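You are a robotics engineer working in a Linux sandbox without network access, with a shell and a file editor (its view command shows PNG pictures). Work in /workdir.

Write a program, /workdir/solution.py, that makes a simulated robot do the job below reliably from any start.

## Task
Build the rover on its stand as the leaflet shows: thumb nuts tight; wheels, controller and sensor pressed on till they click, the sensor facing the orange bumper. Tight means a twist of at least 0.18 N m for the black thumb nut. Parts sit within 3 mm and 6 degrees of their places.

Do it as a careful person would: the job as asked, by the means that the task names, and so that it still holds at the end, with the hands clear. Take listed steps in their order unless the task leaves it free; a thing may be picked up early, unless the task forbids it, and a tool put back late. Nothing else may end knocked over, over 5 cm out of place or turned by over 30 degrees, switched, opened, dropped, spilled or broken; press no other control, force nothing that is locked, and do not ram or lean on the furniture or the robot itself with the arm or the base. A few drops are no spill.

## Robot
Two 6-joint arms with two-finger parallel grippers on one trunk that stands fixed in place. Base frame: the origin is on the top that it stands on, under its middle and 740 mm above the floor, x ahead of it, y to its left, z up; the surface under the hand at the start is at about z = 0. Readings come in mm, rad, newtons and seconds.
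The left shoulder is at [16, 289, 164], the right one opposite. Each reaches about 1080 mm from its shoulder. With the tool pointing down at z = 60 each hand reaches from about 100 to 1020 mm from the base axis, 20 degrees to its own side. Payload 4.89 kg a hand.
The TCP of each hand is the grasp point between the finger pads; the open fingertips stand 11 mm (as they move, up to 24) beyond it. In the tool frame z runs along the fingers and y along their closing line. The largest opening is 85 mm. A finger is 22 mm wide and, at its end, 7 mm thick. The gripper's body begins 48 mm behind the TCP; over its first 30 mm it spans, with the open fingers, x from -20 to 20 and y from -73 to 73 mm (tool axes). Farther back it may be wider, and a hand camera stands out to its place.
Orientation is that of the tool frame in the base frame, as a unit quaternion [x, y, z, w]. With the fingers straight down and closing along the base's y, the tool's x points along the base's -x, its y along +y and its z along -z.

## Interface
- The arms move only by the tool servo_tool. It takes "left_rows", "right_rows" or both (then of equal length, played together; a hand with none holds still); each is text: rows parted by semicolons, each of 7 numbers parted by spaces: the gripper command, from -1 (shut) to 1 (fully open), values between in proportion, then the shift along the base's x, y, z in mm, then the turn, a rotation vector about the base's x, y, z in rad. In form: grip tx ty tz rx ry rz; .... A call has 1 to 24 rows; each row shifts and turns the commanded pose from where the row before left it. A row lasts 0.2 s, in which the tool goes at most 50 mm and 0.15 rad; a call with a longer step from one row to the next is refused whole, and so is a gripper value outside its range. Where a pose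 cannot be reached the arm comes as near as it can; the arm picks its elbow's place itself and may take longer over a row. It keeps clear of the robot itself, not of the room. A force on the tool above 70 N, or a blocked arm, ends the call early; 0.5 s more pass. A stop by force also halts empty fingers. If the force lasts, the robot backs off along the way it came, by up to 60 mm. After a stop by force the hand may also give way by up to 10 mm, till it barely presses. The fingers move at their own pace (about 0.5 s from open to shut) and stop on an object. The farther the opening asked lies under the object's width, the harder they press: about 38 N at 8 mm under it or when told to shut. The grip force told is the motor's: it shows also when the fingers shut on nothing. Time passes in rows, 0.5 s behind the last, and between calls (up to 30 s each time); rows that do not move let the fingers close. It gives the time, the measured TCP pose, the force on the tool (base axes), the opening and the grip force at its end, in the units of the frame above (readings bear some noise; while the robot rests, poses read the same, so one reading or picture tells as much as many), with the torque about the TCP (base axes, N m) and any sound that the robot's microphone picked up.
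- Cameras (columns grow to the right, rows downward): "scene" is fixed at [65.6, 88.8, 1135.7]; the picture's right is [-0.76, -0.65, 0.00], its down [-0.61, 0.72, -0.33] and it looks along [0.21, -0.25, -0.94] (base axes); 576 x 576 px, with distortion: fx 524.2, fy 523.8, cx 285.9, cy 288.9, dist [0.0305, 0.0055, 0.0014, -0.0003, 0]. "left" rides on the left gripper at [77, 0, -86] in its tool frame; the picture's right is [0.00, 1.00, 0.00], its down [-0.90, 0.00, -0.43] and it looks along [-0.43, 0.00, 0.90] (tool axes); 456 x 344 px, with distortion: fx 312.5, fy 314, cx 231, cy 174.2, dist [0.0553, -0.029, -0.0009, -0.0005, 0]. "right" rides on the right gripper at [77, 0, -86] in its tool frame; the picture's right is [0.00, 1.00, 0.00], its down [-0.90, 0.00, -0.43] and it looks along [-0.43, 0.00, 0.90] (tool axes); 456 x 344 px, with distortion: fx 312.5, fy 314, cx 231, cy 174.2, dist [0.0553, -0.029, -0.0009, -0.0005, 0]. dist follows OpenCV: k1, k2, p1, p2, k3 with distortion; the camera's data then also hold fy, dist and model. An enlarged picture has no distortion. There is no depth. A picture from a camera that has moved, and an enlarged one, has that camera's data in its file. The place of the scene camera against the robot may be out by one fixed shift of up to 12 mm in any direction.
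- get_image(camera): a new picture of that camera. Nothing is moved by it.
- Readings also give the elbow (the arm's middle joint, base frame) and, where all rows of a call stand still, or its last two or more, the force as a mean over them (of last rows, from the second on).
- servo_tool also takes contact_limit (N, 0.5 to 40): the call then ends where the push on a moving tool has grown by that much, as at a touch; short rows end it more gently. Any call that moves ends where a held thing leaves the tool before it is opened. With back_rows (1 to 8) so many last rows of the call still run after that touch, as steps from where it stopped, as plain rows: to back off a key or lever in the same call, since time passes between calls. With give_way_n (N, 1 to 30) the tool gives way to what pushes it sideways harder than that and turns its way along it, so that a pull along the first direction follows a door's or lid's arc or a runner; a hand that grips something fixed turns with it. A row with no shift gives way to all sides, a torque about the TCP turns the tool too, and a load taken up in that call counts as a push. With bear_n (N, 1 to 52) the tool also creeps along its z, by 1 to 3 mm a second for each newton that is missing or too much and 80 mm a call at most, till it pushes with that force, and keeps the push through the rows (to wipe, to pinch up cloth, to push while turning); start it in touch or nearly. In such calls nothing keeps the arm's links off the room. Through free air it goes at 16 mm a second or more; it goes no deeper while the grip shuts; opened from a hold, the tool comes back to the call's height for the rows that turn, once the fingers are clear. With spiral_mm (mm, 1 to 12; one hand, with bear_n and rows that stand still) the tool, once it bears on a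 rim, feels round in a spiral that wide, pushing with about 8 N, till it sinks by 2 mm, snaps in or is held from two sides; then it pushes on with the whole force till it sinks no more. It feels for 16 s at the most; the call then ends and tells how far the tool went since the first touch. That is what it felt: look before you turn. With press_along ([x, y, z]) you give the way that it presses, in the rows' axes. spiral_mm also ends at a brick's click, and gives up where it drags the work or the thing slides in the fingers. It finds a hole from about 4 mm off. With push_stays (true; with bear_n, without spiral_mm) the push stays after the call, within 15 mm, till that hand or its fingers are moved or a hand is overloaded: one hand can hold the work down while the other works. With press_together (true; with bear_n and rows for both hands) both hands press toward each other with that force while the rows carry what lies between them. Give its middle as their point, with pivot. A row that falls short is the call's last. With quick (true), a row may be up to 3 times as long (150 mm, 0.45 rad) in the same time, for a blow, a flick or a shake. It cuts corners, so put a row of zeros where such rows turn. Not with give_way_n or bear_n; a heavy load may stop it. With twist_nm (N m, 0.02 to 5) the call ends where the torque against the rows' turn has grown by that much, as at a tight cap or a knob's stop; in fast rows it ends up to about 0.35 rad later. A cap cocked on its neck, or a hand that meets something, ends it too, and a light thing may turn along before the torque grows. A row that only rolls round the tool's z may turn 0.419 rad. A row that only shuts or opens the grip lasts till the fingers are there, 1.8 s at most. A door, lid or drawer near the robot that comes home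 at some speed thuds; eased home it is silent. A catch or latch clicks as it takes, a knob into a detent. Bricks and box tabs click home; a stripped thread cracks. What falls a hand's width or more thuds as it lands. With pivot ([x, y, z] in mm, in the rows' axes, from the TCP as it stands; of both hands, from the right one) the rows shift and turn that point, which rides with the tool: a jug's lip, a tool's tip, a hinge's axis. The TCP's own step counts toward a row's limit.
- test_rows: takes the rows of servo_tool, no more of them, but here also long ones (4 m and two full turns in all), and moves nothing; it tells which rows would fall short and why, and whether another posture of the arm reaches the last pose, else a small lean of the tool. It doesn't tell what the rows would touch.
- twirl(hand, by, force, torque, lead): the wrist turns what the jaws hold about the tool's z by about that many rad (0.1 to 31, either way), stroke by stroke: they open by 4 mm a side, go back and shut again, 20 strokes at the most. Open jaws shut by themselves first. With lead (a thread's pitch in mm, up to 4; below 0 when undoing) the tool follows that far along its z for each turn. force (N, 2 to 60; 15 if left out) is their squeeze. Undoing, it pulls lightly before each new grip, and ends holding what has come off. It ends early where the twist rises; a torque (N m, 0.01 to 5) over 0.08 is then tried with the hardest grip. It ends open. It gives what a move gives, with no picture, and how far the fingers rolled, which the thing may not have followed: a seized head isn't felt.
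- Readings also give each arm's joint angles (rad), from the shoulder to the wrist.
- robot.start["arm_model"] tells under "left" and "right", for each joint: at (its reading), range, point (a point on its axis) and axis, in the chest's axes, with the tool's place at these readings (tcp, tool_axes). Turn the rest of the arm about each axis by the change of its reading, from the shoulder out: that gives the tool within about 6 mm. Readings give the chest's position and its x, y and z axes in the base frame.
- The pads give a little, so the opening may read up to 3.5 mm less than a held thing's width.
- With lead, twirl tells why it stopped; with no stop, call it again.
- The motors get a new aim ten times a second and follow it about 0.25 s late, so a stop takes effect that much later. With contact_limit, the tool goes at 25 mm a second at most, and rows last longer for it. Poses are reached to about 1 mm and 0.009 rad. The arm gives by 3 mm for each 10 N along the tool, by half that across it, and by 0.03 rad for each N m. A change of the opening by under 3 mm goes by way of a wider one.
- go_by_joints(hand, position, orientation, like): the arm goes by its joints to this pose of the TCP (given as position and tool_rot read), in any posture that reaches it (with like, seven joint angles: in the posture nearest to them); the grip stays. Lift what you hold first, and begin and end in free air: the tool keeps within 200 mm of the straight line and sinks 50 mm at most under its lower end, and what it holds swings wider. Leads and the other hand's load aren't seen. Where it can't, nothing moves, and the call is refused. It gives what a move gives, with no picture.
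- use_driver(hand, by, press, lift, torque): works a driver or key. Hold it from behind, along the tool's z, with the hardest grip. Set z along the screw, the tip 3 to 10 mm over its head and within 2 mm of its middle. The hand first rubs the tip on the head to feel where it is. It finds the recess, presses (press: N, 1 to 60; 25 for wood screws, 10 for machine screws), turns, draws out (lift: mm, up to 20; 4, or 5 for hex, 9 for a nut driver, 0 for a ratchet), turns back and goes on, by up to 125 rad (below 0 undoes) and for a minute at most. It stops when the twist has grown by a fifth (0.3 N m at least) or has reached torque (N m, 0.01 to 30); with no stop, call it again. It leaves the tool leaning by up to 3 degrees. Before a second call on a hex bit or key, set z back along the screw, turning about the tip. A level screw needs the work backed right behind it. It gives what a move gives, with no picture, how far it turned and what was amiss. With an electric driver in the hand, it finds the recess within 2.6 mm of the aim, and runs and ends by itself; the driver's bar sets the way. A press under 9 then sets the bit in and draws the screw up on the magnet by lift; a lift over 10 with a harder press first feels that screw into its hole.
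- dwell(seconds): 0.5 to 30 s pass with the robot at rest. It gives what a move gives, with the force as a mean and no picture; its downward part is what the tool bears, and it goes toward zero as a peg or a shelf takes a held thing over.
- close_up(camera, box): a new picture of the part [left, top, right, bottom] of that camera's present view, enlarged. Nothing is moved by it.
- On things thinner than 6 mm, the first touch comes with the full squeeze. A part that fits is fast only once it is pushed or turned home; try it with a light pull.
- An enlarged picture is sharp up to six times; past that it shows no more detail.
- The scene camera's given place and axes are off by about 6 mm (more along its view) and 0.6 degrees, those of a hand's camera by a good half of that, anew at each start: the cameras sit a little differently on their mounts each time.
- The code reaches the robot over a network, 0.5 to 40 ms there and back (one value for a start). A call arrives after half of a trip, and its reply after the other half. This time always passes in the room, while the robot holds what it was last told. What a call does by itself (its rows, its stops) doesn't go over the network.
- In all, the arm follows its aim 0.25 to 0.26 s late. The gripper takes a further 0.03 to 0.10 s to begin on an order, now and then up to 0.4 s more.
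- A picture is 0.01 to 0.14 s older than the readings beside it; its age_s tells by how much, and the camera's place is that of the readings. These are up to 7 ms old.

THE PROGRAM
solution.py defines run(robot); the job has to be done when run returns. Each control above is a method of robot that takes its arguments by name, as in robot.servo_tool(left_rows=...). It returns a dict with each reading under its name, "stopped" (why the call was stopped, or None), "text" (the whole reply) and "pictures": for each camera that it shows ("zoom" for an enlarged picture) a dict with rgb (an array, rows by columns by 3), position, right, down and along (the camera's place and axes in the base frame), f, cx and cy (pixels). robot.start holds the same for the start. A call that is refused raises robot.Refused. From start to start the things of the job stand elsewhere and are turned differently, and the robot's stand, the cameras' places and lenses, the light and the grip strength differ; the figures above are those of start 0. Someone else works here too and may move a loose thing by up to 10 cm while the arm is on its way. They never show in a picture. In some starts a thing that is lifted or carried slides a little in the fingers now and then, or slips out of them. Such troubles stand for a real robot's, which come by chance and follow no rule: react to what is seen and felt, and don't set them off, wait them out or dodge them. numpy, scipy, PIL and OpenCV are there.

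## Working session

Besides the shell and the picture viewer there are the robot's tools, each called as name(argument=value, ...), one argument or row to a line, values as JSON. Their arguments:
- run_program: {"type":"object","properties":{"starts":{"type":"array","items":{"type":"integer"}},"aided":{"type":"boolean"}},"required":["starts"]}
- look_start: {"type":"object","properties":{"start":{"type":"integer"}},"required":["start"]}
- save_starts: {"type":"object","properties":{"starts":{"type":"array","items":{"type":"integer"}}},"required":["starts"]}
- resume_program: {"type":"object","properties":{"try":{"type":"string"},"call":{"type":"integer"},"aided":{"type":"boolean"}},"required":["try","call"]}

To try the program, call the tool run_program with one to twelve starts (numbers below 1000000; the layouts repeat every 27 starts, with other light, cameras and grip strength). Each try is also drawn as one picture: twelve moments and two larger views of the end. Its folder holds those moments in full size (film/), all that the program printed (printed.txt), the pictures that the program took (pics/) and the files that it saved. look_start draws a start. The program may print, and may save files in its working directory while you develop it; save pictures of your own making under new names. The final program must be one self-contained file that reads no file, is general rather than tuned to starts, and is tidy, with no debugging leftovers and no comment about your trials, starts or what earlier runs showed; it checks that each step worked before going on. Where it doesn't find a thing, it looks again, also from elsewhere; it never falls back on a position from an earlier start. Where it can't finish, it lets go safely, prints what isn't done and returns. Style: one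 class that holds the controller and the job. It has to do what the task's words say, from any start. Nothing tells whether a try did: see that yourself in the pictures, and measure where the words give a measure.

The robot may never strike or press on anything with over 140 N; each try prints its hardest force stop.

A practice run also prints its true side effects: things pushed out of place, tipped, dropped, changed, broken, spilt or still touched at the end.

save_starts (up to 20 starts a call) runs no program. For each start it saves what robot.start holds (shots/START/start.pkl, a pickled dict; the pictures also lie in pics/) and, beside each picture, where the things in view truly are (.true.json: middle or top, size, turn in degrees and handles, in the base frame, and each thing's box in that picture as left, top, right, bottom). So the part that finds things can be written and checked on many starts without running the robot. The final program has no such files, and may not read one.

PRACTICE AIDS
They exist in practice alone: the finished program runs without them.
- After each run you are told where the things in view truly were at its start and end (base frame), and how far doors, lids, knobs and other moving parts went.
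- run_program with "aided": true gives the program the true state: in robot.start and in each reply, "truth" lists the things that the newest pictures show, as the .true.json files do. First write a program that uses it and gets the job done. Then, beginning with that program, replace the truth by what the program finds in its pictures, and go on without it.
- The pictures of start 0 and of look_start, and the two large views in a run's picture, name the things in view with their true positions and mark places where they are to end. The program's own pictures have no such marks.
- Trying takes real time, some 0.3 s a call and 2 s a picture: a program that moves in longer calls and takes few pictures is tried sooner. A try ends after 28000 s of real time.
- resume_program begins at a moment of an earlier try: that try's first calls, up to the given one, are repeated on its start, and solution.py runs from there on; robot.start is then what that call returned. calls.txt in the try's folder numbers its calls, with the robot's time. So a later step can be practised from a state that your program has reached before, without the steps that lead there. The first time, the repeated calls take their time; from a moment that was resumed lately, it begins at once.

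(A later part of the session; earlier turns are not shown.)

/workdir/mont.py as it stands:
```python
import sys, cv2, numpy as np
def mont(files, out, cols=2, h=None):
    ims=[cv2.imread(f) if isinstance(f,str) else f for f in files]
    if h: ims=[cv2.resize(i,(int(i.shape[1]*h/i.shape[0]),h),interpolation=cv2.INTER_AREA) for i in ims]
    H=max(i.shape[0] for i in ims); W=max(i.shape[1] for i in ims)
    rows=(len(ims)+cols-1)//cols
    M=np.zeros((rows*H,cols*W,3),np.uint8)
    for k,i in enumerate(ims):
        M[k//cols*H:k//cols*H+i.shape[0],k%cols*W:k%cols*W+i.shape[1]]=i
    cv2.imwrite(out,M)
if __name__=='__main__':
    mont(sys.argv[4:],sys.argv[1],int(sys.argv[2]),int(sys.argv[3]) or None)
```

View /workdir/tmp/a.png

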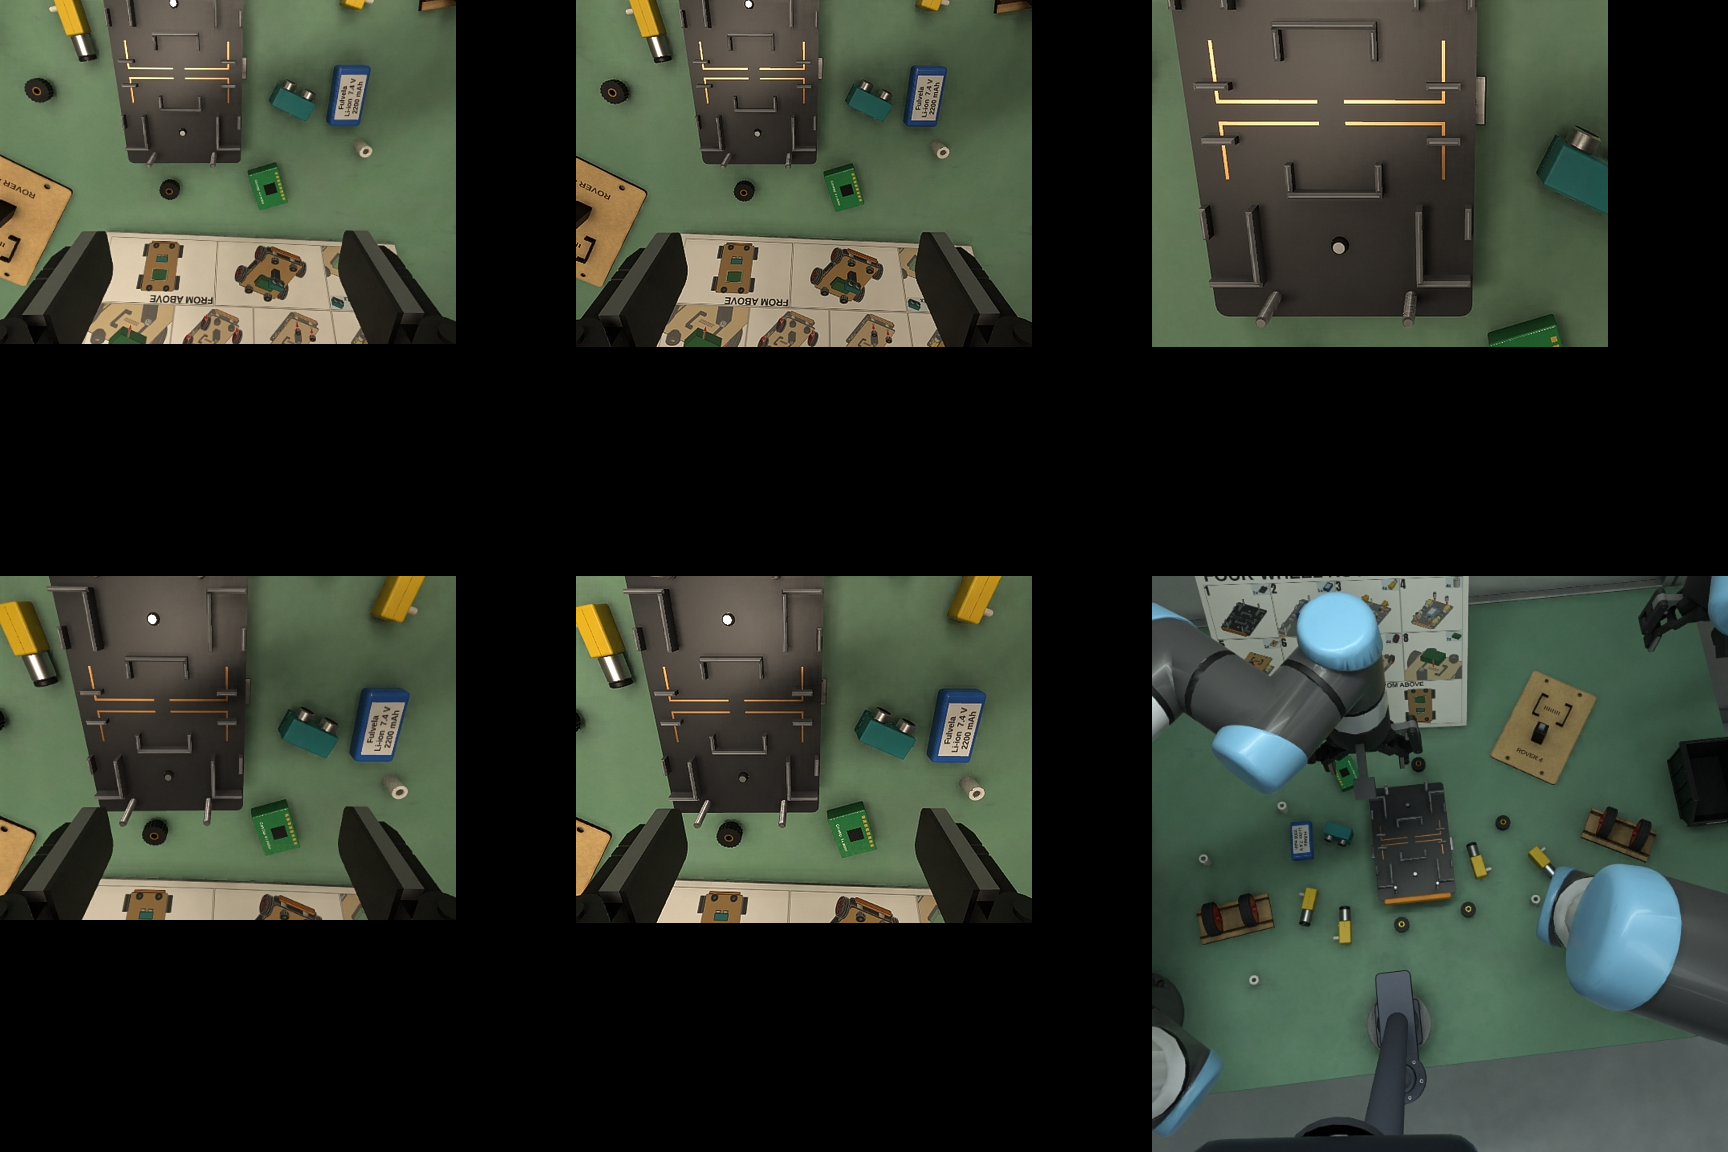

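```bash
cd /workdir && cat > xlib.py <<'E'
import time, numpy as np, pickle
from scipy.spatial.transform import Rotation as Rot
np.set_printoptions(precision=2,suppress=True,linewidth=200)
def down(yaw, pitch=0.0):
    return Rot.from_euler('z',np.radians(yaw))*Rot.from_quat([0,1,0,0])*Rot.from_euler('y',np.radians(pitch))
CAM=np.array([77.,0,-86]); AL=np.array([-0.429,0,0.9033])
class X:
    def __init__(s,robot):
        s.robot=robot; s.r=robot.start; s.shots=[]; s.grip={'left':1,'right':1}
    def pose(s,h): return np.array(s.r[h+'_position']),Rot.from_quat(s.r[h+'_tool_rot'])
    def rows(s,h,d,w,n,**k):
        row='%g '%s.grip[h]+' '.join('%.5f'%v for v in np.r_[d/n,w/n])
        while n>0:
            s.r=s.robot.servo_tool(**{h+'_rows':';'.join([row]*min(n,24))},**k); n-=24
        return s.r
    def move(s,h,p,R,step=45,quiet=False,**k):
        p0,R0=s.pose(h)
        d=np.array(p)-p0; w=(R*R0.inv()).as_rotvec()
        n=int(max(1,np.ceil(np.linalg.norm(d)/step),np.ceil(np.linalg.norm(w)/0.14)))
        r=s.rows(h,d,w,n,**k)
        p1,R1=s.pose(h)
        if not quiet or r['stopped']: print('move',h,np.array(p),n,r['stopped'],'err',p1-p,(R1*R.inv()).as_rotvec()*1000,'q',r[h+'_joint angles'])
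        return r
    def dwell(s,t=0.5):
        s.r=s.robot.dwell(seconds=t); return s.r
    def look(s,h,target,dist,yaw,pitch=0):
        R=down(yaw,pitch)
        s.move(h,np.array(target)-R.apply(AL*dist+CAM),R,quiet=True); s.dwell()
    def pic(s,h,box=None,tag=''):
        r=s.robot.get_image(camera=h) if box is None else s.robot.close_up(camera=h,box=box)
        p=list(r['pictures'].values())[0]; p=dict(p,hand=h,tag=tag,read={k:v for k,v in s.r.items() if k not in('pictures','text','truth')})
        s.shots.append(p); return p
    def save(s): pickle.dump(s.shots,open('shots.pkl','wb'))
E
cat > solution.py <<'E'
import sys,os
sys.path.insert(0,'/workdir')
from xlib import *
def run(robot):
    print(os.getcwd())
    x=X(robot)
    x.move('right',[420,-520,330],down(-30))
    h='left'
    x.move(h,[300,0,200],down(0))
    for i in range(4):
        x.dwell(); print(x.r['time_s'],x.pose(h)[0],x.r[h+'_tool_rot'])
    for d in ([0,0,0],[0.3,0,0],[0.3,0,0],[0.3,0,0],[-0.3,0,0],[-0.3,0,0],[0,0.5,0],[0,-0.5,0],[0,0,0.5],[0,0,-0.5],[2,0,0],[-2,0,0],[0,0,-40],[0,0,40],[40,0,0],[-40,0,0],[0,40,0],[0,-40,0]):
        p0=x.pose(h)[0]
        x.rows(h,np.array(d,float),np.zeros(3),1); p1=x.pose(h)[0]; q1=x.r[h+'_tool_rot']
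        x.dwell(); print(d,p1-p0,x.pose(h)[0]-p0,x.pose(h)[0],q1,x.r[h+'_tool_rot'])
    C=[300,-30,50]
    for yaw,pitch,dist in ((0,0,260),(0,-25,260),(60,0,260),(120,0,260),(120,-25,260),(40,0,230),(-40,0,260),(-100,0,260),(-160,0,260),(-160,-20,260),(-90,20,260),(0,25,260)):
        x.look(h,C,dist,yaw,pitch); print(x.r[h+'_joint angles'])
        x.pic(h,[0,0,456,344],'%d %d'%(yaw,pitch))
        for b in ([80,0,232,115],[224,0,376,115],[80,110,232,225],[224,110,376,225],[130,200,330,344]): x.pic(h,b)
    x.save()
E
```

```text
(no output)
```

run_program(
  starts=[1],
)

```text
start 1: the program ran to its end; ended at 78 s after 138 calls; force stops 0; side effects: none; picture: runs/005_start1/film.png
truly, at the start (base frame, mm): yellow gear motor middle [173.0, 81.0, 11.0], turned -3.0 degrees; yellow gear motor middle [211.0, 140.0, 11.0], turned 164.0 degrees; yellow gear motor middle [262.0, -163.0, 11.0], turned 9.0 degrees; yellow gear motor middle [245.0, -278.0, 11.0], turned -147.0 degrees; blue battery pack middle [330.0, 139.0, 10.0], turned 89.0 degrees; wooden deck middle [508.0, -318.0, 26.0], turned -123.0 degrees; white spacer middle [394.0, 168.0, 12.0], turned -91.0 degrees; white spacer middle [179.0, -248.0, 12.0], turned -116.0 degrees; white spacer middle [97.0, 227.0, 12.0], turned -120.0 degrees; white spacer middle [312.0, 305.0, 12.0], turned -150.0 degrees; rover wheel middle [210.0, 227.0, 34.0], turned 8.0 degrees; rover wheel middle [202.0, 286.0, 34.0], turned -172.0 degrees; rover wheel middle [299.0, -387.0, 34.0], turned -29.0 degrees; rover wheel middle [270.0, -440.0, 34.0], turned 151.0 degrees; black thumb nut middle [324.0, -213.0, 9.0], turned -93.0 degrees; black thumb nut middle [162.0, -19.0, 9.0],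 turned 10.0 degrees
truly, at the end (base frame, mm): yellow gear motor middle [173.0, 81.0, 11.0], turned -3.0 degrees; yellow gear motor middle [211.0, 140.0, 11.0], turned 164.0 degrees; yellow gear motor middle [262.0, -163.0, 11.0], turned 9.0 degrees; yellow gear motor middle [245.0, -278.0, 11.0], turned -147.0 degrees; blue battery pack middle [330.0, 139.0, 10.0], turned 89.0 degrees; wooden deck middle [508.0, -318.0, 26.0], turned -123.0 degrees; white spacer middle [394.0, 168.0, 12.0], turned -91.0 degrees; white spacer middle [179.0, -248.0, 12.0], turned -116.0 degrees; white spacer middle [97.0, 227.0, 12.0], turned -120.0 degrees; white spacer middle [312.0, 305.0, 12.0], turned -150.0 degrees; rover wheel middle [210.0, 227.0, 34.0], turned 8.0 degrees; rover wheel middle [202.0, 286.0, 34.0], turned -172.0 degrees; rover wheel middle [299.0, -387.0, 34.0], turned -29.0 degrees; rover wheel middle [270.0, -440.0, 34.0], turned 151.0 degrees; black thumb nut middle [324.0, -213.0, 9.0], turned -93.0 degrees; black thumb nut middle [162.0, -19.0, 9.0], turned 10.0 degrees
3] [0.0, 1.0, 0.0, 0.0]
[0, 0, 0] [0. 0. 0.] [0. 0. 0.] [299.8   0.1 200.3] [0.0, 1.0, 0.0, 0.0] [0.0, 1.0, 0.0, 0.0]
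[0.3, 0, 0] [0. 0. 0.] [0. 0. 0.] [299.8   0.1 200.3] [0.0, 1.0, 0.0, 0.0] [0.0, 1.0, 0.0, 0.0]
[0.3, 0, 0] [0. 0. 0.] [0. 0. 0.] [299.8   0.1 200.3] [0.0, 1.0, 0.0, 0.0] [0.0, 1.0, 0.0, 0.0]
[0.3, 0, 0] [ 1.   0.1 -0.1] [ 1.   0.1 -0.1] [300.8   0.2 200.2] [0.0, 1.0, 0.0, 0.0] [0.0, 1.0, 0.0, 0.0]
[-0.3, 0, 0] [-0.7  0.   0. ] [-0.7  0.   0. ] [300.1   0.2 200.2] [0.0, 1.0, 0.0, 0.0] [0.0, 1.0, 0.0, 0.0]
[-0.3, 0, 0] [0. 0. 0.] [0. 0. 0.] [300.1   0.2 200.2] [0.0, 1.0, 0.0, 0.0] [0.0, 1.0, 0.0, 0.0]
[0, 0.5, 0] [0. 0. 0.] [0. 0. 0.] [300.1   0.2 200.2] [0.0, 1.0, 0.0, 0.0] [0.0, 1.0, 0.0, 0.0]
[0, -0.5, 0] [0. 0. 0.] [0. 0. 0.] [300.1   0.2 200.2] [0.0, 1.0, 0.0, 0.0] [0.0, 1.0, 0.0, 0.0]
[0, 0, 0.5] [-0.7 -1.1  1.1] [-0.6 -1.1  1.2] [299.5  -0.9 201.4] [0.0, 1.0, 0.0, 0.0] [0.0, 1.0, 0.0, 0.0]
[0, 0, -0.5] [ 0.3  0.8 -0.3] [ 0.3  0.6 -0.5] [299.8  -0.3 200.9] [0.0, 1.0, 0.0, 0.0] [0.0, 1.0, 0.0, 0.0]
[2, 0, 0] [ 1.5  0.5 -0.5] [ 1.4  0.5 -0.4] [301.2   0.2 200.5] [0.0, 1.0, 0.0, 0.0] [0.0, 1.0, 0.0, 0.0]
[-2, 0, 0] [-1.4 -0.6 -0.1] [-1.4 -0.6 -0.1] [299.8  -0.4 200.4] [0.0, 1.0, 0.0, 0.0] [0.0, 1.0, 0.0, 0.0]
[0, 0, -40] [  0.2  -0.1 -41.2] [  0.1   0.1 -41.3] [299.9  -0.3 159.1] [0.0, 1.0, 0.0, 0.0] [0.0, 1.0, 0.0, 0.0]
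[0, 0, 40] [-1.2  0.  40.3] [-1.5  0.2 39.8] [298.4  -0.1 198.9] [0.0, 1.0, -0.001, 0.001] [0.0, 1.0, 0.0, 0.0]
[40, 0, 0] [41.8  0.3 -1.3] [41.3  0.1 -1.2] [339.7  -0.  197.7] [0.0, 1.0, 0.0, -0.002] [0.0, 1.0, 0.0, 0.0]
[-40, 0, 0] [-41.5   0.5   0.7] [-41.4   0.7   0.7] [298.3   0.7 198.4] [0.0, 1.0, 0.0, 0.002] [0.0, 1.0, 0.0, 0.0]
[0, 40, 0] [ 1.5 39.7 -1.1] [ 1.4 39.6 -1. ] [299.7  40.3 197.4] [0.0, 1.0, -0.002, 0.0] [0.0, 1.0, 0.0, 0.0]
[0, -40, 0] [  0.6 -39.2   0.4] [  0.6 -38.9   0.5] [300.3   1.4 197.9] [0.0, 1.0, 0.002, 0.0] [0.0, 1.0, 0.0, 0.0]
[0.869, 0.03, 0.0, 1.923, 1.953, 1.571, 0.869]
[1.175, 0.016, 0.0, 2.138, 2.334, 1.967, 1.14]
[0.878, 0.115, 0.0, 1.833, 1.941, 1.571, 1.923]
[0.834, 0.152, 0.0, 1.794, 1.943, 1.576, 2.929]
[0.883, 0.545, 0.0, 1.272, 1.395, 1.642, 2.991]
[0.86, 0.112, 0.0, 1.916, 2.023, 1.578, 1.557]
[0.819, -0.01, 0.0, 1.967, 1.955, 1.566, 0.12]
[0.756, 0.002, 0.0, 1.958, 1.965, 1.571, -0.986]
[0.752, 0.087, 0.0, 1.868, 1.95, 1.571, -2.037]
[0.539, 0.197, 0.0, 1.777, 1.758, 1.304, -2.281]
[0.934, 0.269, 0.0, 1.602, 1.588, 1.773, -0.616]
[0.646, 0.244, 0.0, 1.644, 1.534, 1.309, 0.604]
```

```bash
cd /workdir && head -8 runs/005_start1/printed.txt; ls runs/005_start1; python3 - <<'E'
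import pickle,cv2
from mont import mont
S=pickle.load(open('runs/005_start1/shots.pkl','rb'))
mont([S[i]['rgb'][:,:,::-1] for i in range(0,72,6)],'tmp/a.png',4)
mont([S[i]['rgb'][:,:,::-1] for i in (7,8,9,10,11,61,62,63,64,65,67,68)],'tmp/b.png',4)
E
```

```text
/workdir/runs/005_start1
move right [ 420 -520  330] 7 None err [ 1.1  2.6 -1.1] [ 3.35 -2.97 -0.31] q [-0.634, -0.346, 0.0, 1.899, 1.555, 1.567, -0.108]
move left [300   0 200] 8 None err [-0.6 -0.1  0.1] [ 2. -2.  0.] q [0.773, 0.003, 0.0, 1.951, 1.955, 1.573, 0.773]
5.4 [299.8   0.1 200.3] [0.0, 1.0, 0.0, 0.0]
6.4 [299.8   0.1 200.3] [0.0, 1.0, 0.0, 0.0]
7.5 [299.8   0.1 200.3] [0.0, 1.0, 0.0, 0.0]
8.5 [299.8   0.1 200.3] [0.0, 1.0, 0.0, 0.0]
[0, 0, 0] [0. 0. 0.] [0. 0. 0.] [299.8   0.1 200.3] [0.0, 1.0, 0.0, 0.0] [0.0, 1.0, 0.0, 0.0]
calls.txt
film
film.png
pics
printed.txt
shots.pkl
solution.py
```

View /workdir/tmp/a.png

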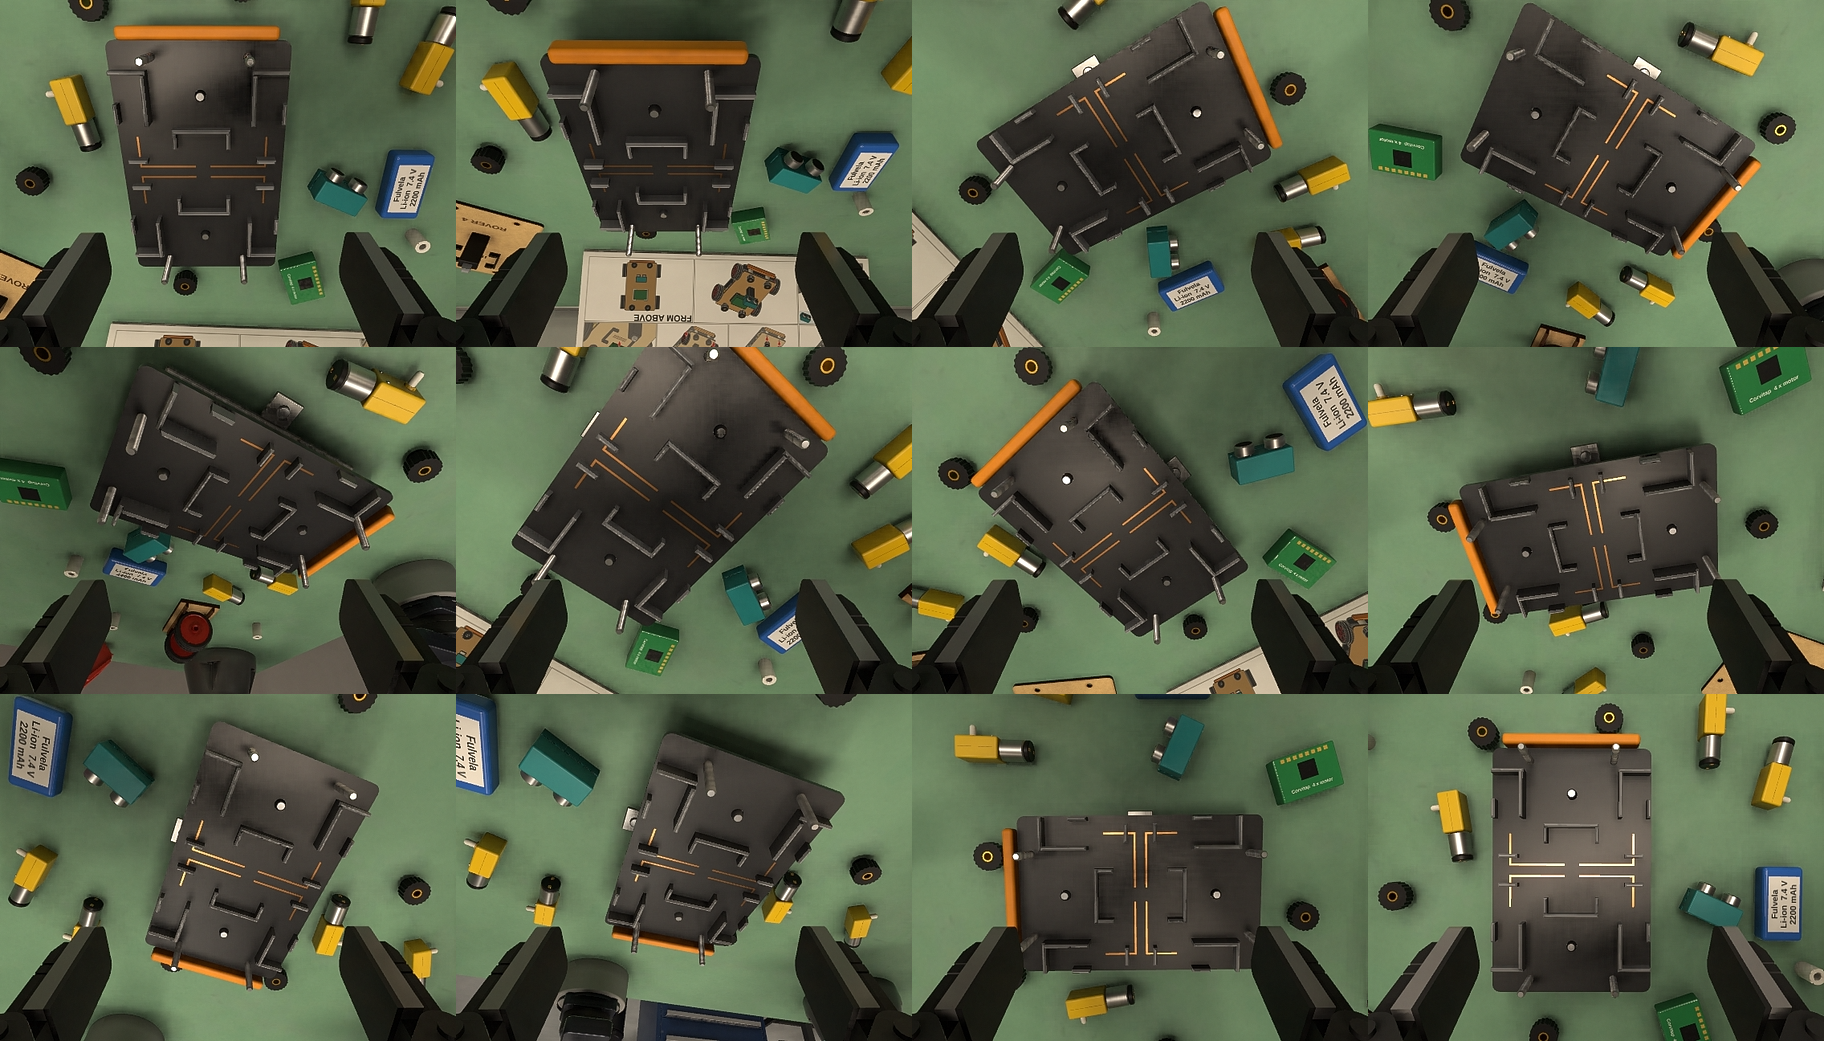

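View /workdir/tmp/b.png

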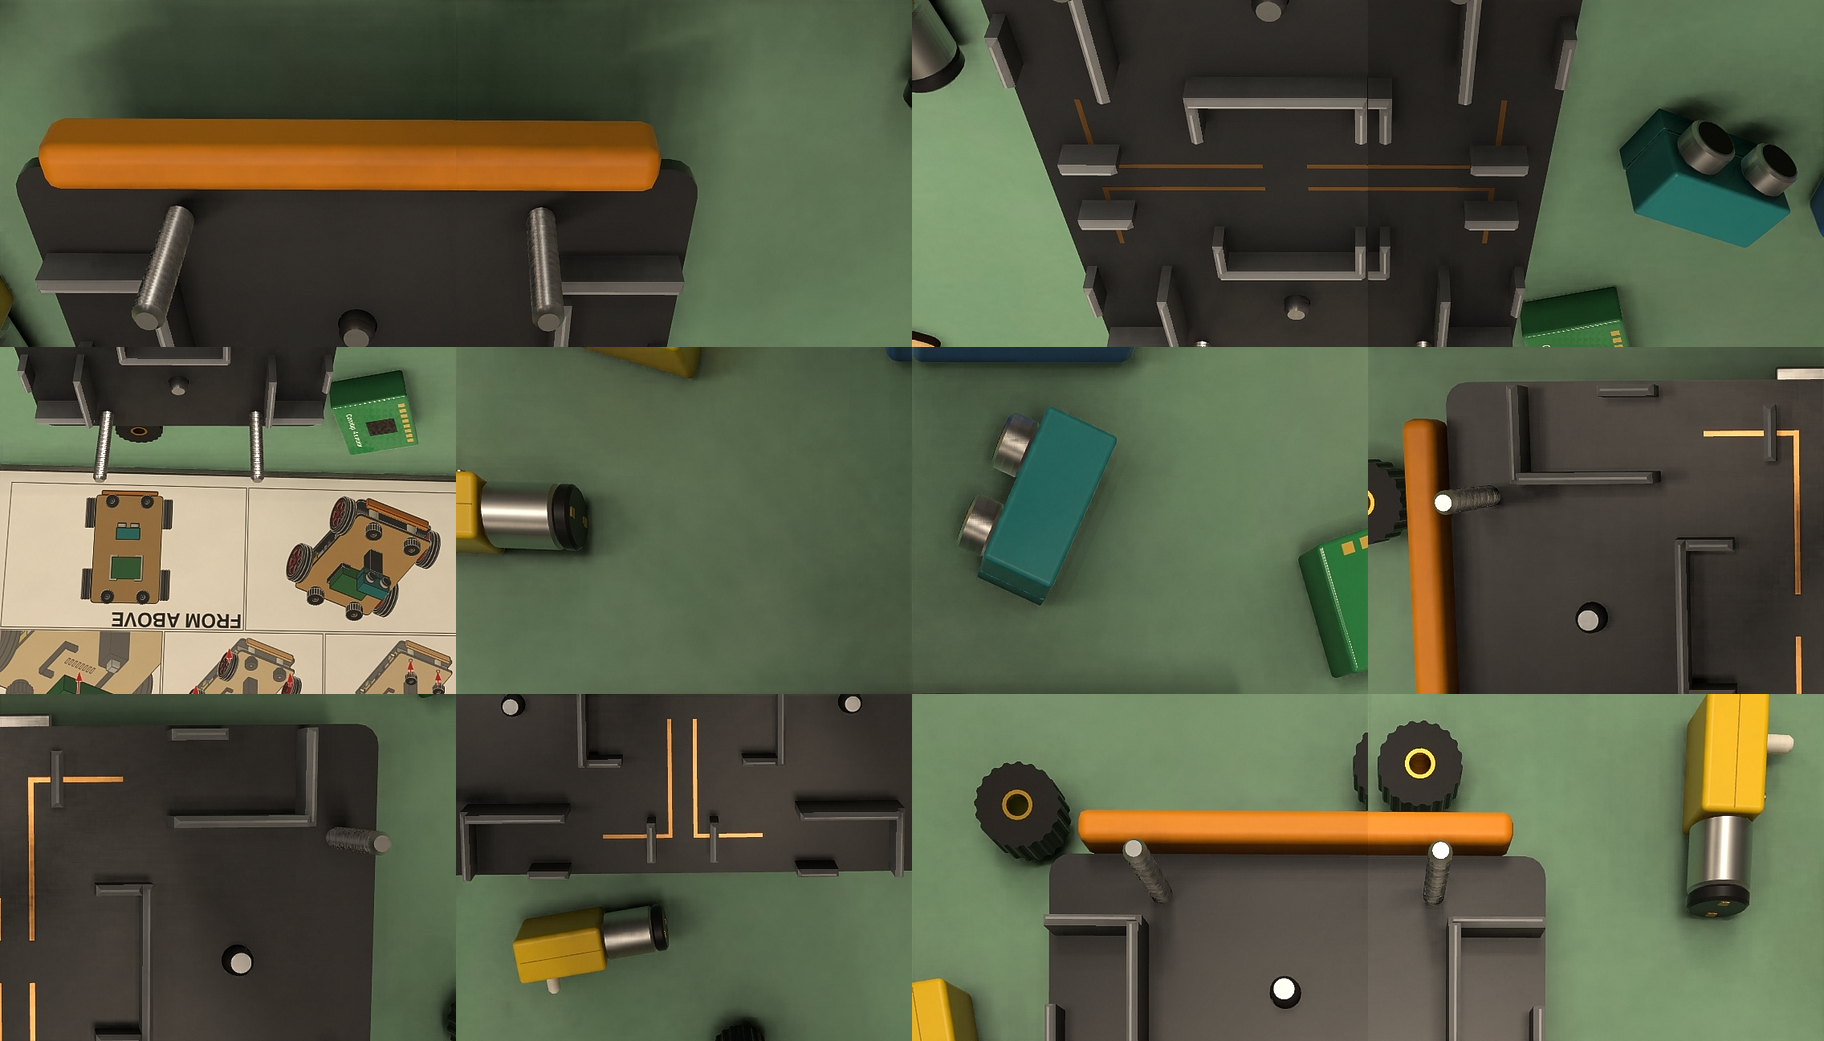

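```bash
cd /workdir && cat > geo.py <<'E'
import numpy as np, cv2, pickle
from scipy.spatial.transform import Rotation as Rot
from scipy.optimize import least_squares
from scipy import ndimage as ndi
from mont import mont
np.set_printoptions(precision=2,suppress=True,linewidth=200)
def cam(p,cal=None):
    R=np.array([p['right'],p['down'],p['along']]).T
    R=Rot.from_matrix(R).as_matrix(); c=np.array(p['position'],float)
    if cal is not None:
        c=c+R@cal[:3]; R=R@Rot.from_rotvec(cal[3:6]/1000).as_matrix()
    f=p['f']*(1+(cal[6]/1000 if cal is not None and len(cal)>6 else 0))
    return c,R,f,p['cx'],p['cy']
def proj(C,P):
    c,R,f,cx,cy=C; q=(np.asarray(P,float)-c)@R
    return np.stack([cx+f*q[...,0]/q[...,2],cy+f*q[...,1]/q[...,2]],-1)
def ray(C,uv):
    c,R,f,cx,cy=C; uv=np.asarray(uv,float)
    d=np.stack([(uv[...,0]-cx)/f,(uv[...,1]-cy)/f,np.ones(uv.shape[:-1])],-1)@R.T
    return d/np.linalg.norm(d,axis=-1,keepdims=True)
def onz(C,uv,z):
    d=ray(C,uv); return C[0]+d*((z-C[0][2])/d[...,2])[...,None]
def T(x,y,z,yaw):
    M=np.eye(4); M[:3,:3]=Rot.from_euler('z',yaw,degrees=True).as_matrix(); M[:3,3]=x,y,z; return M
def app(M,P): return np.asarray(P,float)@M[:3,:3].T+M[:3,3]
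def ortho(p,C,M,xr,yr,z,s,grid=10,axes=(0,1)):
    xs=np.arange(xr[0],xr[1],1/s); ys=np.arange(yr[1],yr[0],-1/s)
    X,Y=np.meshgrid(xs,ys); P=np.full(X.shape+(3,),float(z)); P[...,axes[0]]=X; P[...,axes[1]]=Y
    uv=proj(C,app(M,P)).astype(np.float32)
    im=cv2.remap(p['rgb'][:,:,::-1],uv[...,0],uv[...,1],cv2.INTER_CUBIC)
    if grid:
        o=im.copy()
        for x in range(int(np.ceil(xr[0]/grid))*grid,int(xr[1]),grid):
            u=int(round((x-xr[0])*s)); cv2.line(o,(u,0),(u,im.shape[0]),(255,255,0),1); cv2.putText(im,str(x),(u+1,10),0,0.35,(0,255,255),1);cv2.putText(o,str(x),(u+1,10),0,0.35,(0,255,255),1)
        for y in range(int(np.ceil(yr[0]/grid))*grid,int(yr[1]),grid):
            v=int(round((yr[1]-y)*s)); cv2.line(o,(0,v),(im.shape[1],v),(255,255,0),1); cv2.putText(im,str(y),(0,v-1),0,0.35,(0,255,255),1);cv2.putText(o,str(y),(0,v-1),0,0.35,(0,255,255),1)
        im=cv2.addWeighted(im,0.75,o,0.25,0)
    return im
def tri(Cs,uvs):
    A=np.zeros((3,3));b=np.zeros(3)
    for C,uv in zip(Cs,uvs):
        d=ray(C,uv);N=np.eye(3)-np.outer(d,d);A+=N;b+=N@C[0]
    return np.linalg.solve(A,b)
E
python3 - <<'E'
from geo import *
S=pickle.load(open('runs/005_start1/shots.pkl','rb'))
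# pins tops in views 0, 60 ,66
for uv in ([(200,96),(1065-912,895-694),(1571-1368,793-694)],[(205,236),(1216-912,894-694),(1571-1368,946-694)]):
    print(tri([cam(S[i]) for i in (0,60,66)],uv))
# plate corners
for uv in ([(106,40),(1002-912,969-694),(1492-1368,748-694)],[(291,41),(1018-912,816-694),(1651-1368,749-694)],[(136,266),(1260-912,969-694),(1492-1368,992-694)],[(281,266),(1263-912,815-694),(1651-1368,992-694)]):
    print(tri([cam(S[i]) for i in (0,60,66)],uv))
E
```

```text
[235.34 -52.87  49.08]
[360.01 -52.83  50.18]
[ 197.81 -108.33   70.64]
[198.06  12.32  45.47]
[ 400.92 -120.81   42.51]
[397.46  14.2   47.9 ]
```

```bash
cd /workdir && python3 - <<'E'
from geo import *
S=pickle.load(open('runs/005_start1/shots.pkl','rb'))
M=T(297.6,-52.8,0,0)
# fuse all views: median orthophoto at z
for z in (44,):
    ims=[]
    for p in S:
        if p['tag']: continue
        im=ortho(p,cam(p),M,(-115,115),(-75,75),z,7,0).astype(np.float32); im[im.sum(2)==0]=np.nan
        ims.append(im.astype(np.float16))
    med=np.nan_to_num(np.nanmedian(np.array(ims[:40]),0)).astype(np.uint8)
    cv2.imwrite('tmp/med.png',med)
a=ortho(S[66],cam(S[66]),M,(-115,115),(-75,75),44,7)
mont([med,a],'tmp/a.png',1)
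E
```

```text
bash:  1148 Killed                     python3 - <<'E'
from geo import *
S=pickle.load(open('runs/005_start1/shots.pkl','rb'))
M=T(297.6,-52.8,0,0)
# fuse all views: median orthophoto at z
for z in (44,):
    ims=[]
    for p in S:
        if p['tag']: continue
        im=ortho(p,cam(p),M,(-115,115),(-75,75),z,7,0).astype(np.float32); im[im.sum(2)==0]=np.nan
        ims.append(im.astype(np.float16))
    med=np.nan_to_num(np.nanmedian(np.array(ims[:40]),0)).astype(np.uint8)
    cv2.imwrite('tmp/med.png',med)
a=ortho(S[66],cam(S[66]),M,(-115,115),(-75,75),44,7)
mont([med,a],'tmp/a.png',1)
E
```

View /workdir/tmp/a.png

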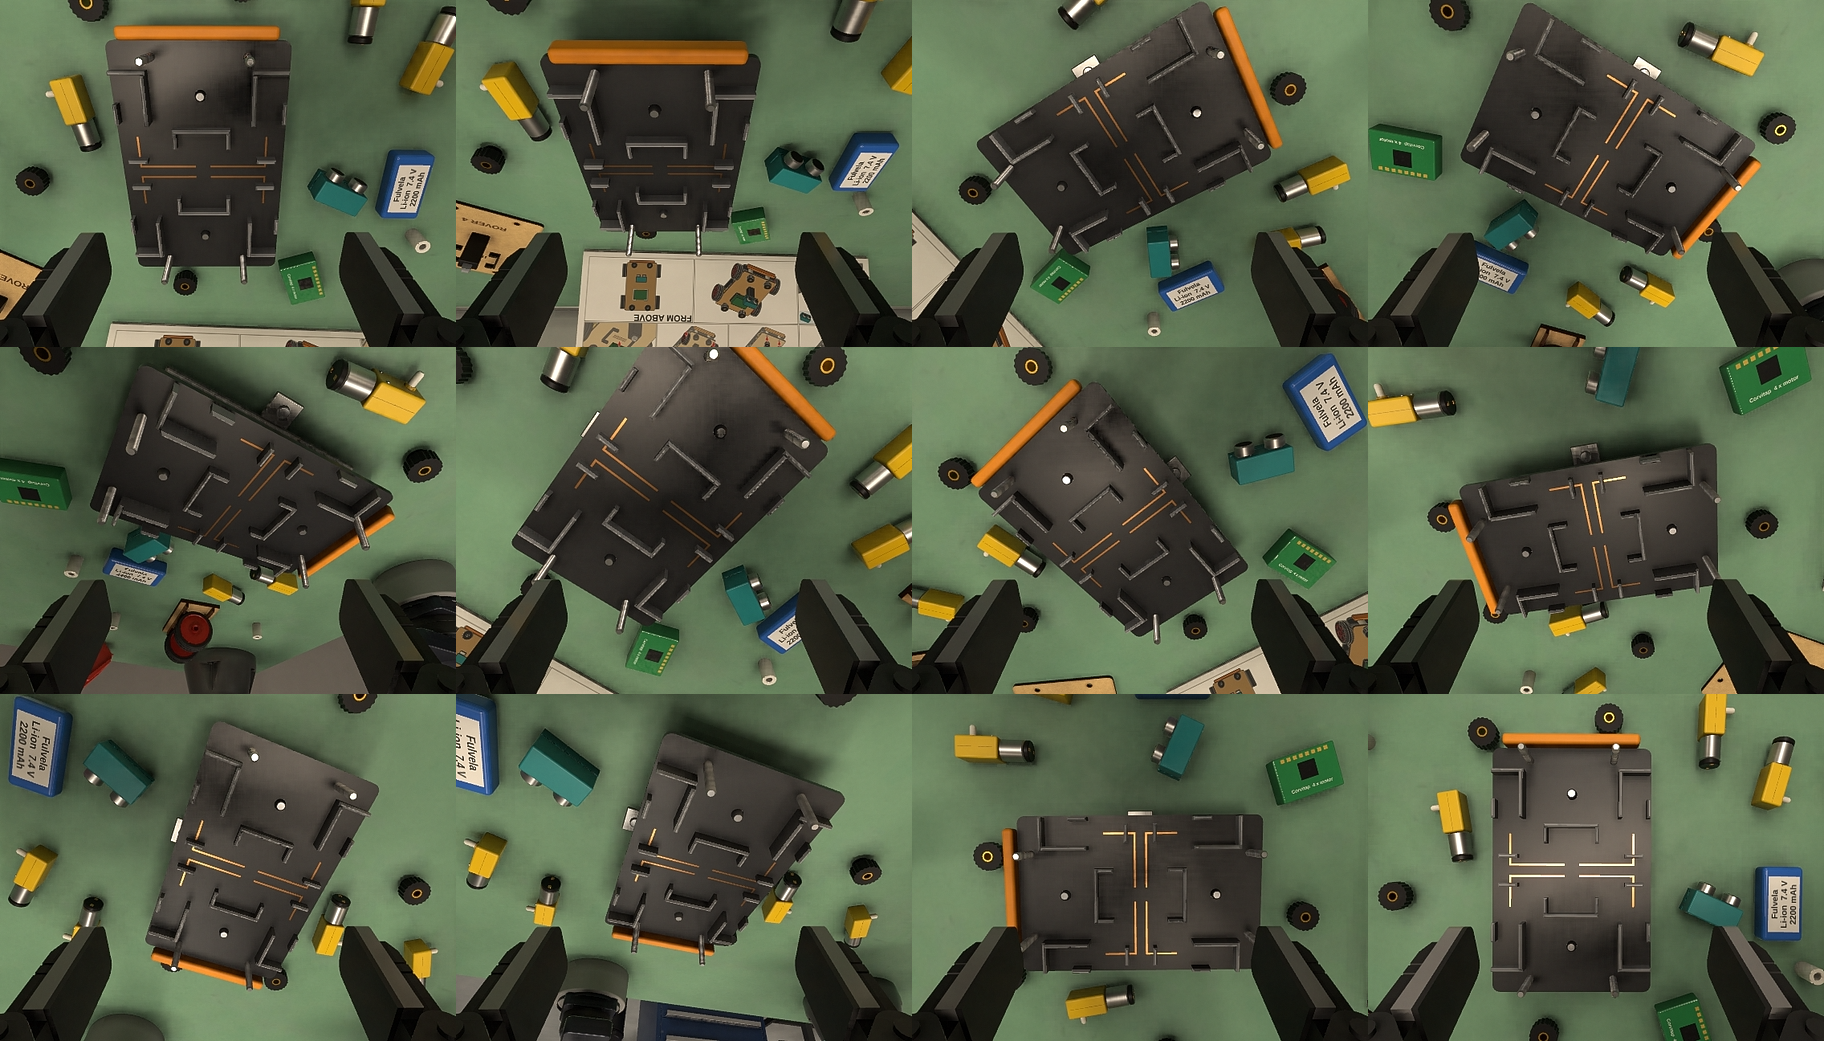

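```bash
cd /workdir && python3 - <<'E'
from geo import *
S=pickle.load(open('runs/005_start1/shots.pkl','rb'))
M=T(297.6,-52.8,0,0)
a=ortho(S[66],cam(S[66]),M,(-115,115),(-75,75),44,6)
cv2.imwrite('tmp/a.png',a)
E
```

```text
(no output)
```

View /workdir/tmp/a.png

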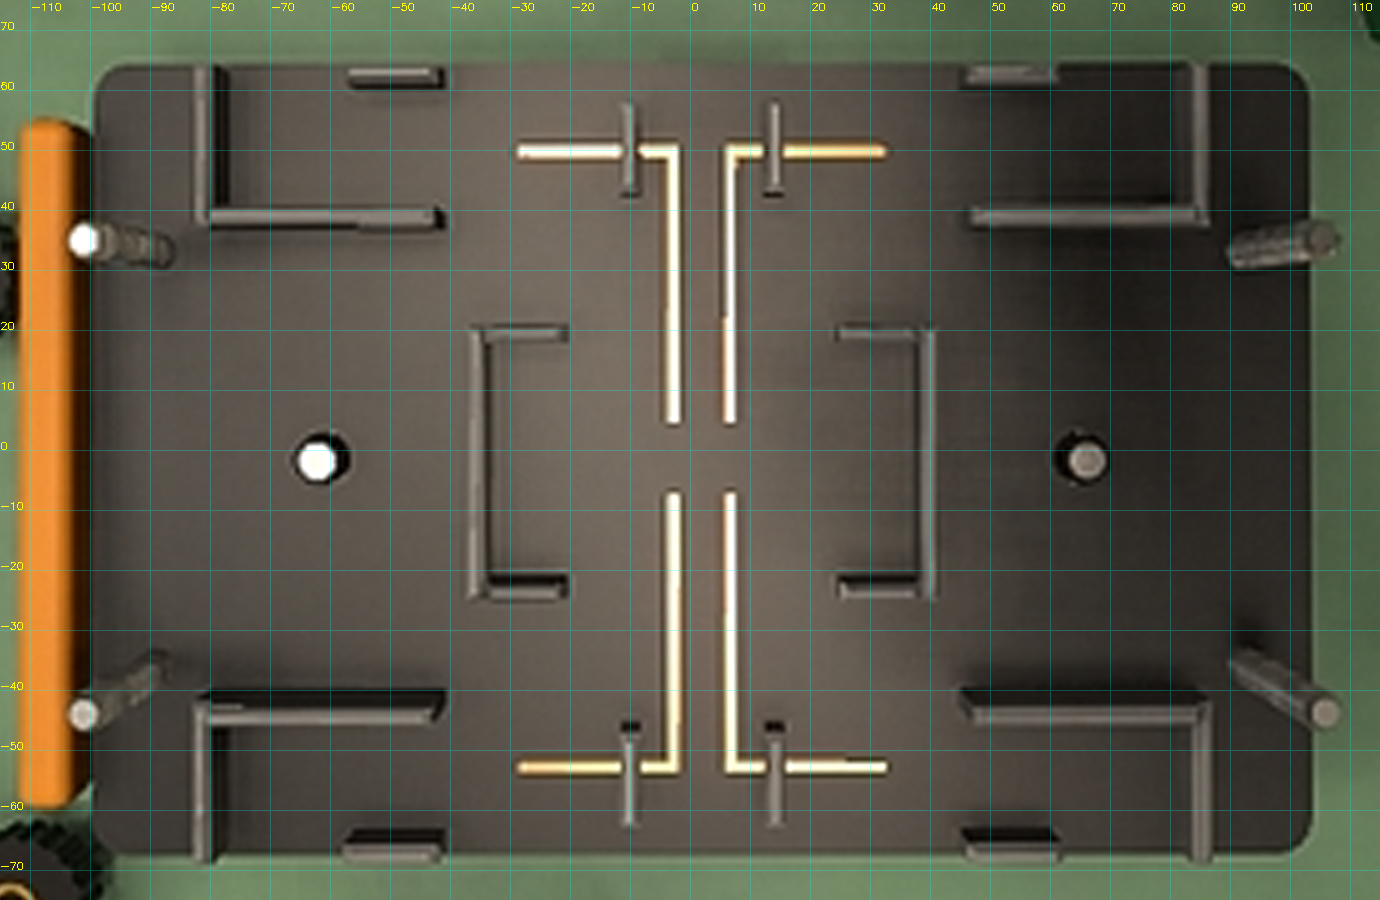

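```bash
cd /workdir && cat > ba.py <<'E'
from geo import *
def profiles(img,uv,n,ts):
    g=(uv[:,None,:]+ts[None,:,None]*n[:,None,:]).astype(np.float32)
    return cv2.remap(img,g[...,0],g[...,1],cv2.INTER_LINEAR,borderMode=cv2.BORDER_CONSTANT,borderValue=(np.nan,)*3)
def tracepts(g):
    P=[];D=[]
    for sx in(-1,1):
        for sy in(-1,1):
            for y in np.arange(8,47,3.): P.append((sx*g[0],sy*y,0));D.append((0,1,0))
            for x in np.arange(17,29,1.5): P.append((sx*x,sy*g[1],0));D.append((1,0,0))
    return np.array(P),np.array(D,float)
def edgepts(g):
    P=[];D=[]
    for sx in(-1,1):
        for sy in(-1,1):
            for x in list(np.arange(15,38,4.))+[66,70,74,87,90]: P.append((sx*x,sy*g[2],0));D.append((sy,0,0))
    for y in np.arange(-56,57,4.): P.append((g[3],y,0));D.append((0,-1,0))
    return np.array(P),np.array(D,float)
def measure(p,C,M,g,rng):
    img=p['rgb'].astype(np.float32); out=[]
    for kind,(P,D) in enumerate((tracepts(g),edgepts(g))):
        W=app(M,P); uv=proj(C,W); t=proj(C,app(M,P+D))-uv; sc=C[2]/np.linalg.norm(W-C[0],axis=1).mean()
        t/=np.linalg.norm(t,axis=1)[:,None]; n=np.c_[t[:,1],-t[:,0]]
        ts=np.arange(-(rng+2)*sc,(rng+2)*sc,0.25)
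        pr=profiles(img,uv,n,ts)
        ok=np.isfinite(pr).all((1,2)); pr=np.nan_to_num(pr)
        if kind==0:
            f=pr[...,0]-0.5*pr[...,2]
            f=ndi.gaussian_filter1d(f,0.6*sc*4,axis=1,mode='nearest'); i=f.argmax(1); 
            r=np.arange(len(i)); ok&=(pr[r,i,0]>1.15*pr[r,i,2]+5)|(pr[r,i,0]>240); ok&=f.max(1)>1.5*np.median(f,1)
        else:
            f=pr[...,1]-pr[...,0]
            f=ndi.gaussian_filter1d(f,3,axis=1,order=1,mode='nearest'); i=f.argmax(1); r=np.arange(len(i))
            ok&=f.max(1)>0.8
            out_n=np.c_[-D[:,1],D[:,0],D[:,2]]@M[:3,:3].T
            ok&=((C[0]-W)*out_n).sum(1)<0
        i=np.clip(i,1,len(ts)-2); a,b,c=f[r,i-1],f[r,i],f[r,i+1]
        d=ts[i]+0.25*0.5*(a-c)/np.minimum(a-2*b+c,-1e-9); ok&=abs(d)<rng*sc
        out.append((ok,uv+d[:,None]*n,n,sc))
    return out
def solve(S,x0,free,verbose=True):
    x=np.array(x0,float)
    for rng in (3.5,2,1,0.8):
        obs=[measure(p,cam(p,x[:7]),T(*x[7:11]),x[11:],rng) for p in S]
        def res(y,split=False):
            z=x.copy(); z[free]=y; M=T(*z[7:11]); R=[]
            PP=[app(M,tracepts(z[11:])[0]),app(M,edgepts(z[11:])[0])]
            for p,o in zip(S,obs):
                C=cam(p,z[:7])
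                R.append(np.concatenate([((proj(C,W[ok])-uv[ok])*n[ok]).sum(1)/sc for W,(ok,uv,n,sc) in zip(PP,o)]))
            return R if split else np.concatenate(R)
        r=least_squares(res,x[free],loss='cauchy',f_scale=rng/4); x[free]=r.x
        if verbose: print(x,len(r.fun),np.median(abs(r.fun)))
    return x,res(r.x,True)
if __name__=='__main__':
    S=pickle.load(open('runs/005_start1/shots.pkl','rb'))
    x,R=solve(S,[0]*7+[299,-54,45,0,4.7,50.7,65,100],[0,1,2,3,4,5,7,8,9,10,11,12,13,14])
    print([(len(r),round(float(np.median(abs(r))),2)) for r in R if len(r)>20])
    np.save('tmp/cal1.npy',x)
    x,R=solve(S,x,list(range(15)))
E
python3 ba.py
```

```text
[  0.94  -0.94   3.47  -1.64   8.78  -3.8    0.   299.19 -50.53  43.66   0.28   4.72  50.67  65.16 100.2 ] 2579 0.1136808188162718
[  0.87  -0.96   3.27  -1.75   9.2   -3.88   0.   299.2  -50.5   43.64   0.28   4.72  50.74  65.21 100.33] 3302 0.11028584128987004
[  0.98  -1.06   2.97  -2.01   8.75  -2.99   0.   299.18 -50.53  43.59   0.23   4.73  50.82  65.31 100.47] 3278 0.10803698421793975
[  1.02  -1.11   2.72  -2.16   8.55  -2.33   0.   299.17 -50.56  43.56   0.18   4.73  50.88  65.39 100.58] 3189 0.1050483033728436
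[(149, 0.3), (65, 0.09), (47, 0.12), (43, 0.11), (94, 0.13), (58, 0.17), (43, 0.22), (24, 0.04), (131, 0.08), (24, 0.24), (56, 0.02), (42, 0.09), (28, 0.06), (135, 0.12), (21, 0.04), (53, 0.06), (39, 0.09), (22, 0.02), (108, 0.18), (53, 0.05), (52, 0.03), (148, 0.07), (49, 0.06), (47, 0.03), (31, 0.03), (129, 0.09), (54, 0.14), (34, 0.12), (70, 0.05), (128, 0.1), (29, 0.1), (62, 0.11), (56, 0.07), (121, 0.22), (45, 0.12), (64, 0.14), (22, 0.12), (68, 0.14), (32, 0.29), (59, 0.26), (149, 0.08), (37, 0.14), (55, 0.25), (61, 0.2), (93, 0.1), (64, 0.13), (37, 0.1), (52, 0.06)]
[  0.84  -0.74   3.31  -0.98   9.31  -3.48  -3.31 299.19 -50.56  43.66   0.25   4.73  50.88  65.42 100.64] 3295 0.11250324377209825
[  0.86  -0.8    3.24  -1.12   9.24  -3.74  -4.18 299.2  -50.58  43.64   0.27   4.74  50.95  65.49 100.75] 3307 0.1097597757534794
[  0.95  -0.87   3.07  -1.31   8.9   -3.04  -4.9  299.18 -50.62  43.6    0.23   4.75  51.03  65.6  100.9 ] 3283 0.10546686923514906
[  0.97  -0.9    2.93  -1.38   8.79  -2.47  -5.54 299.17 -50.64  43.57   0.19   4.75  51.1   65.68 101.02] 3187 0.10543475427503517
```

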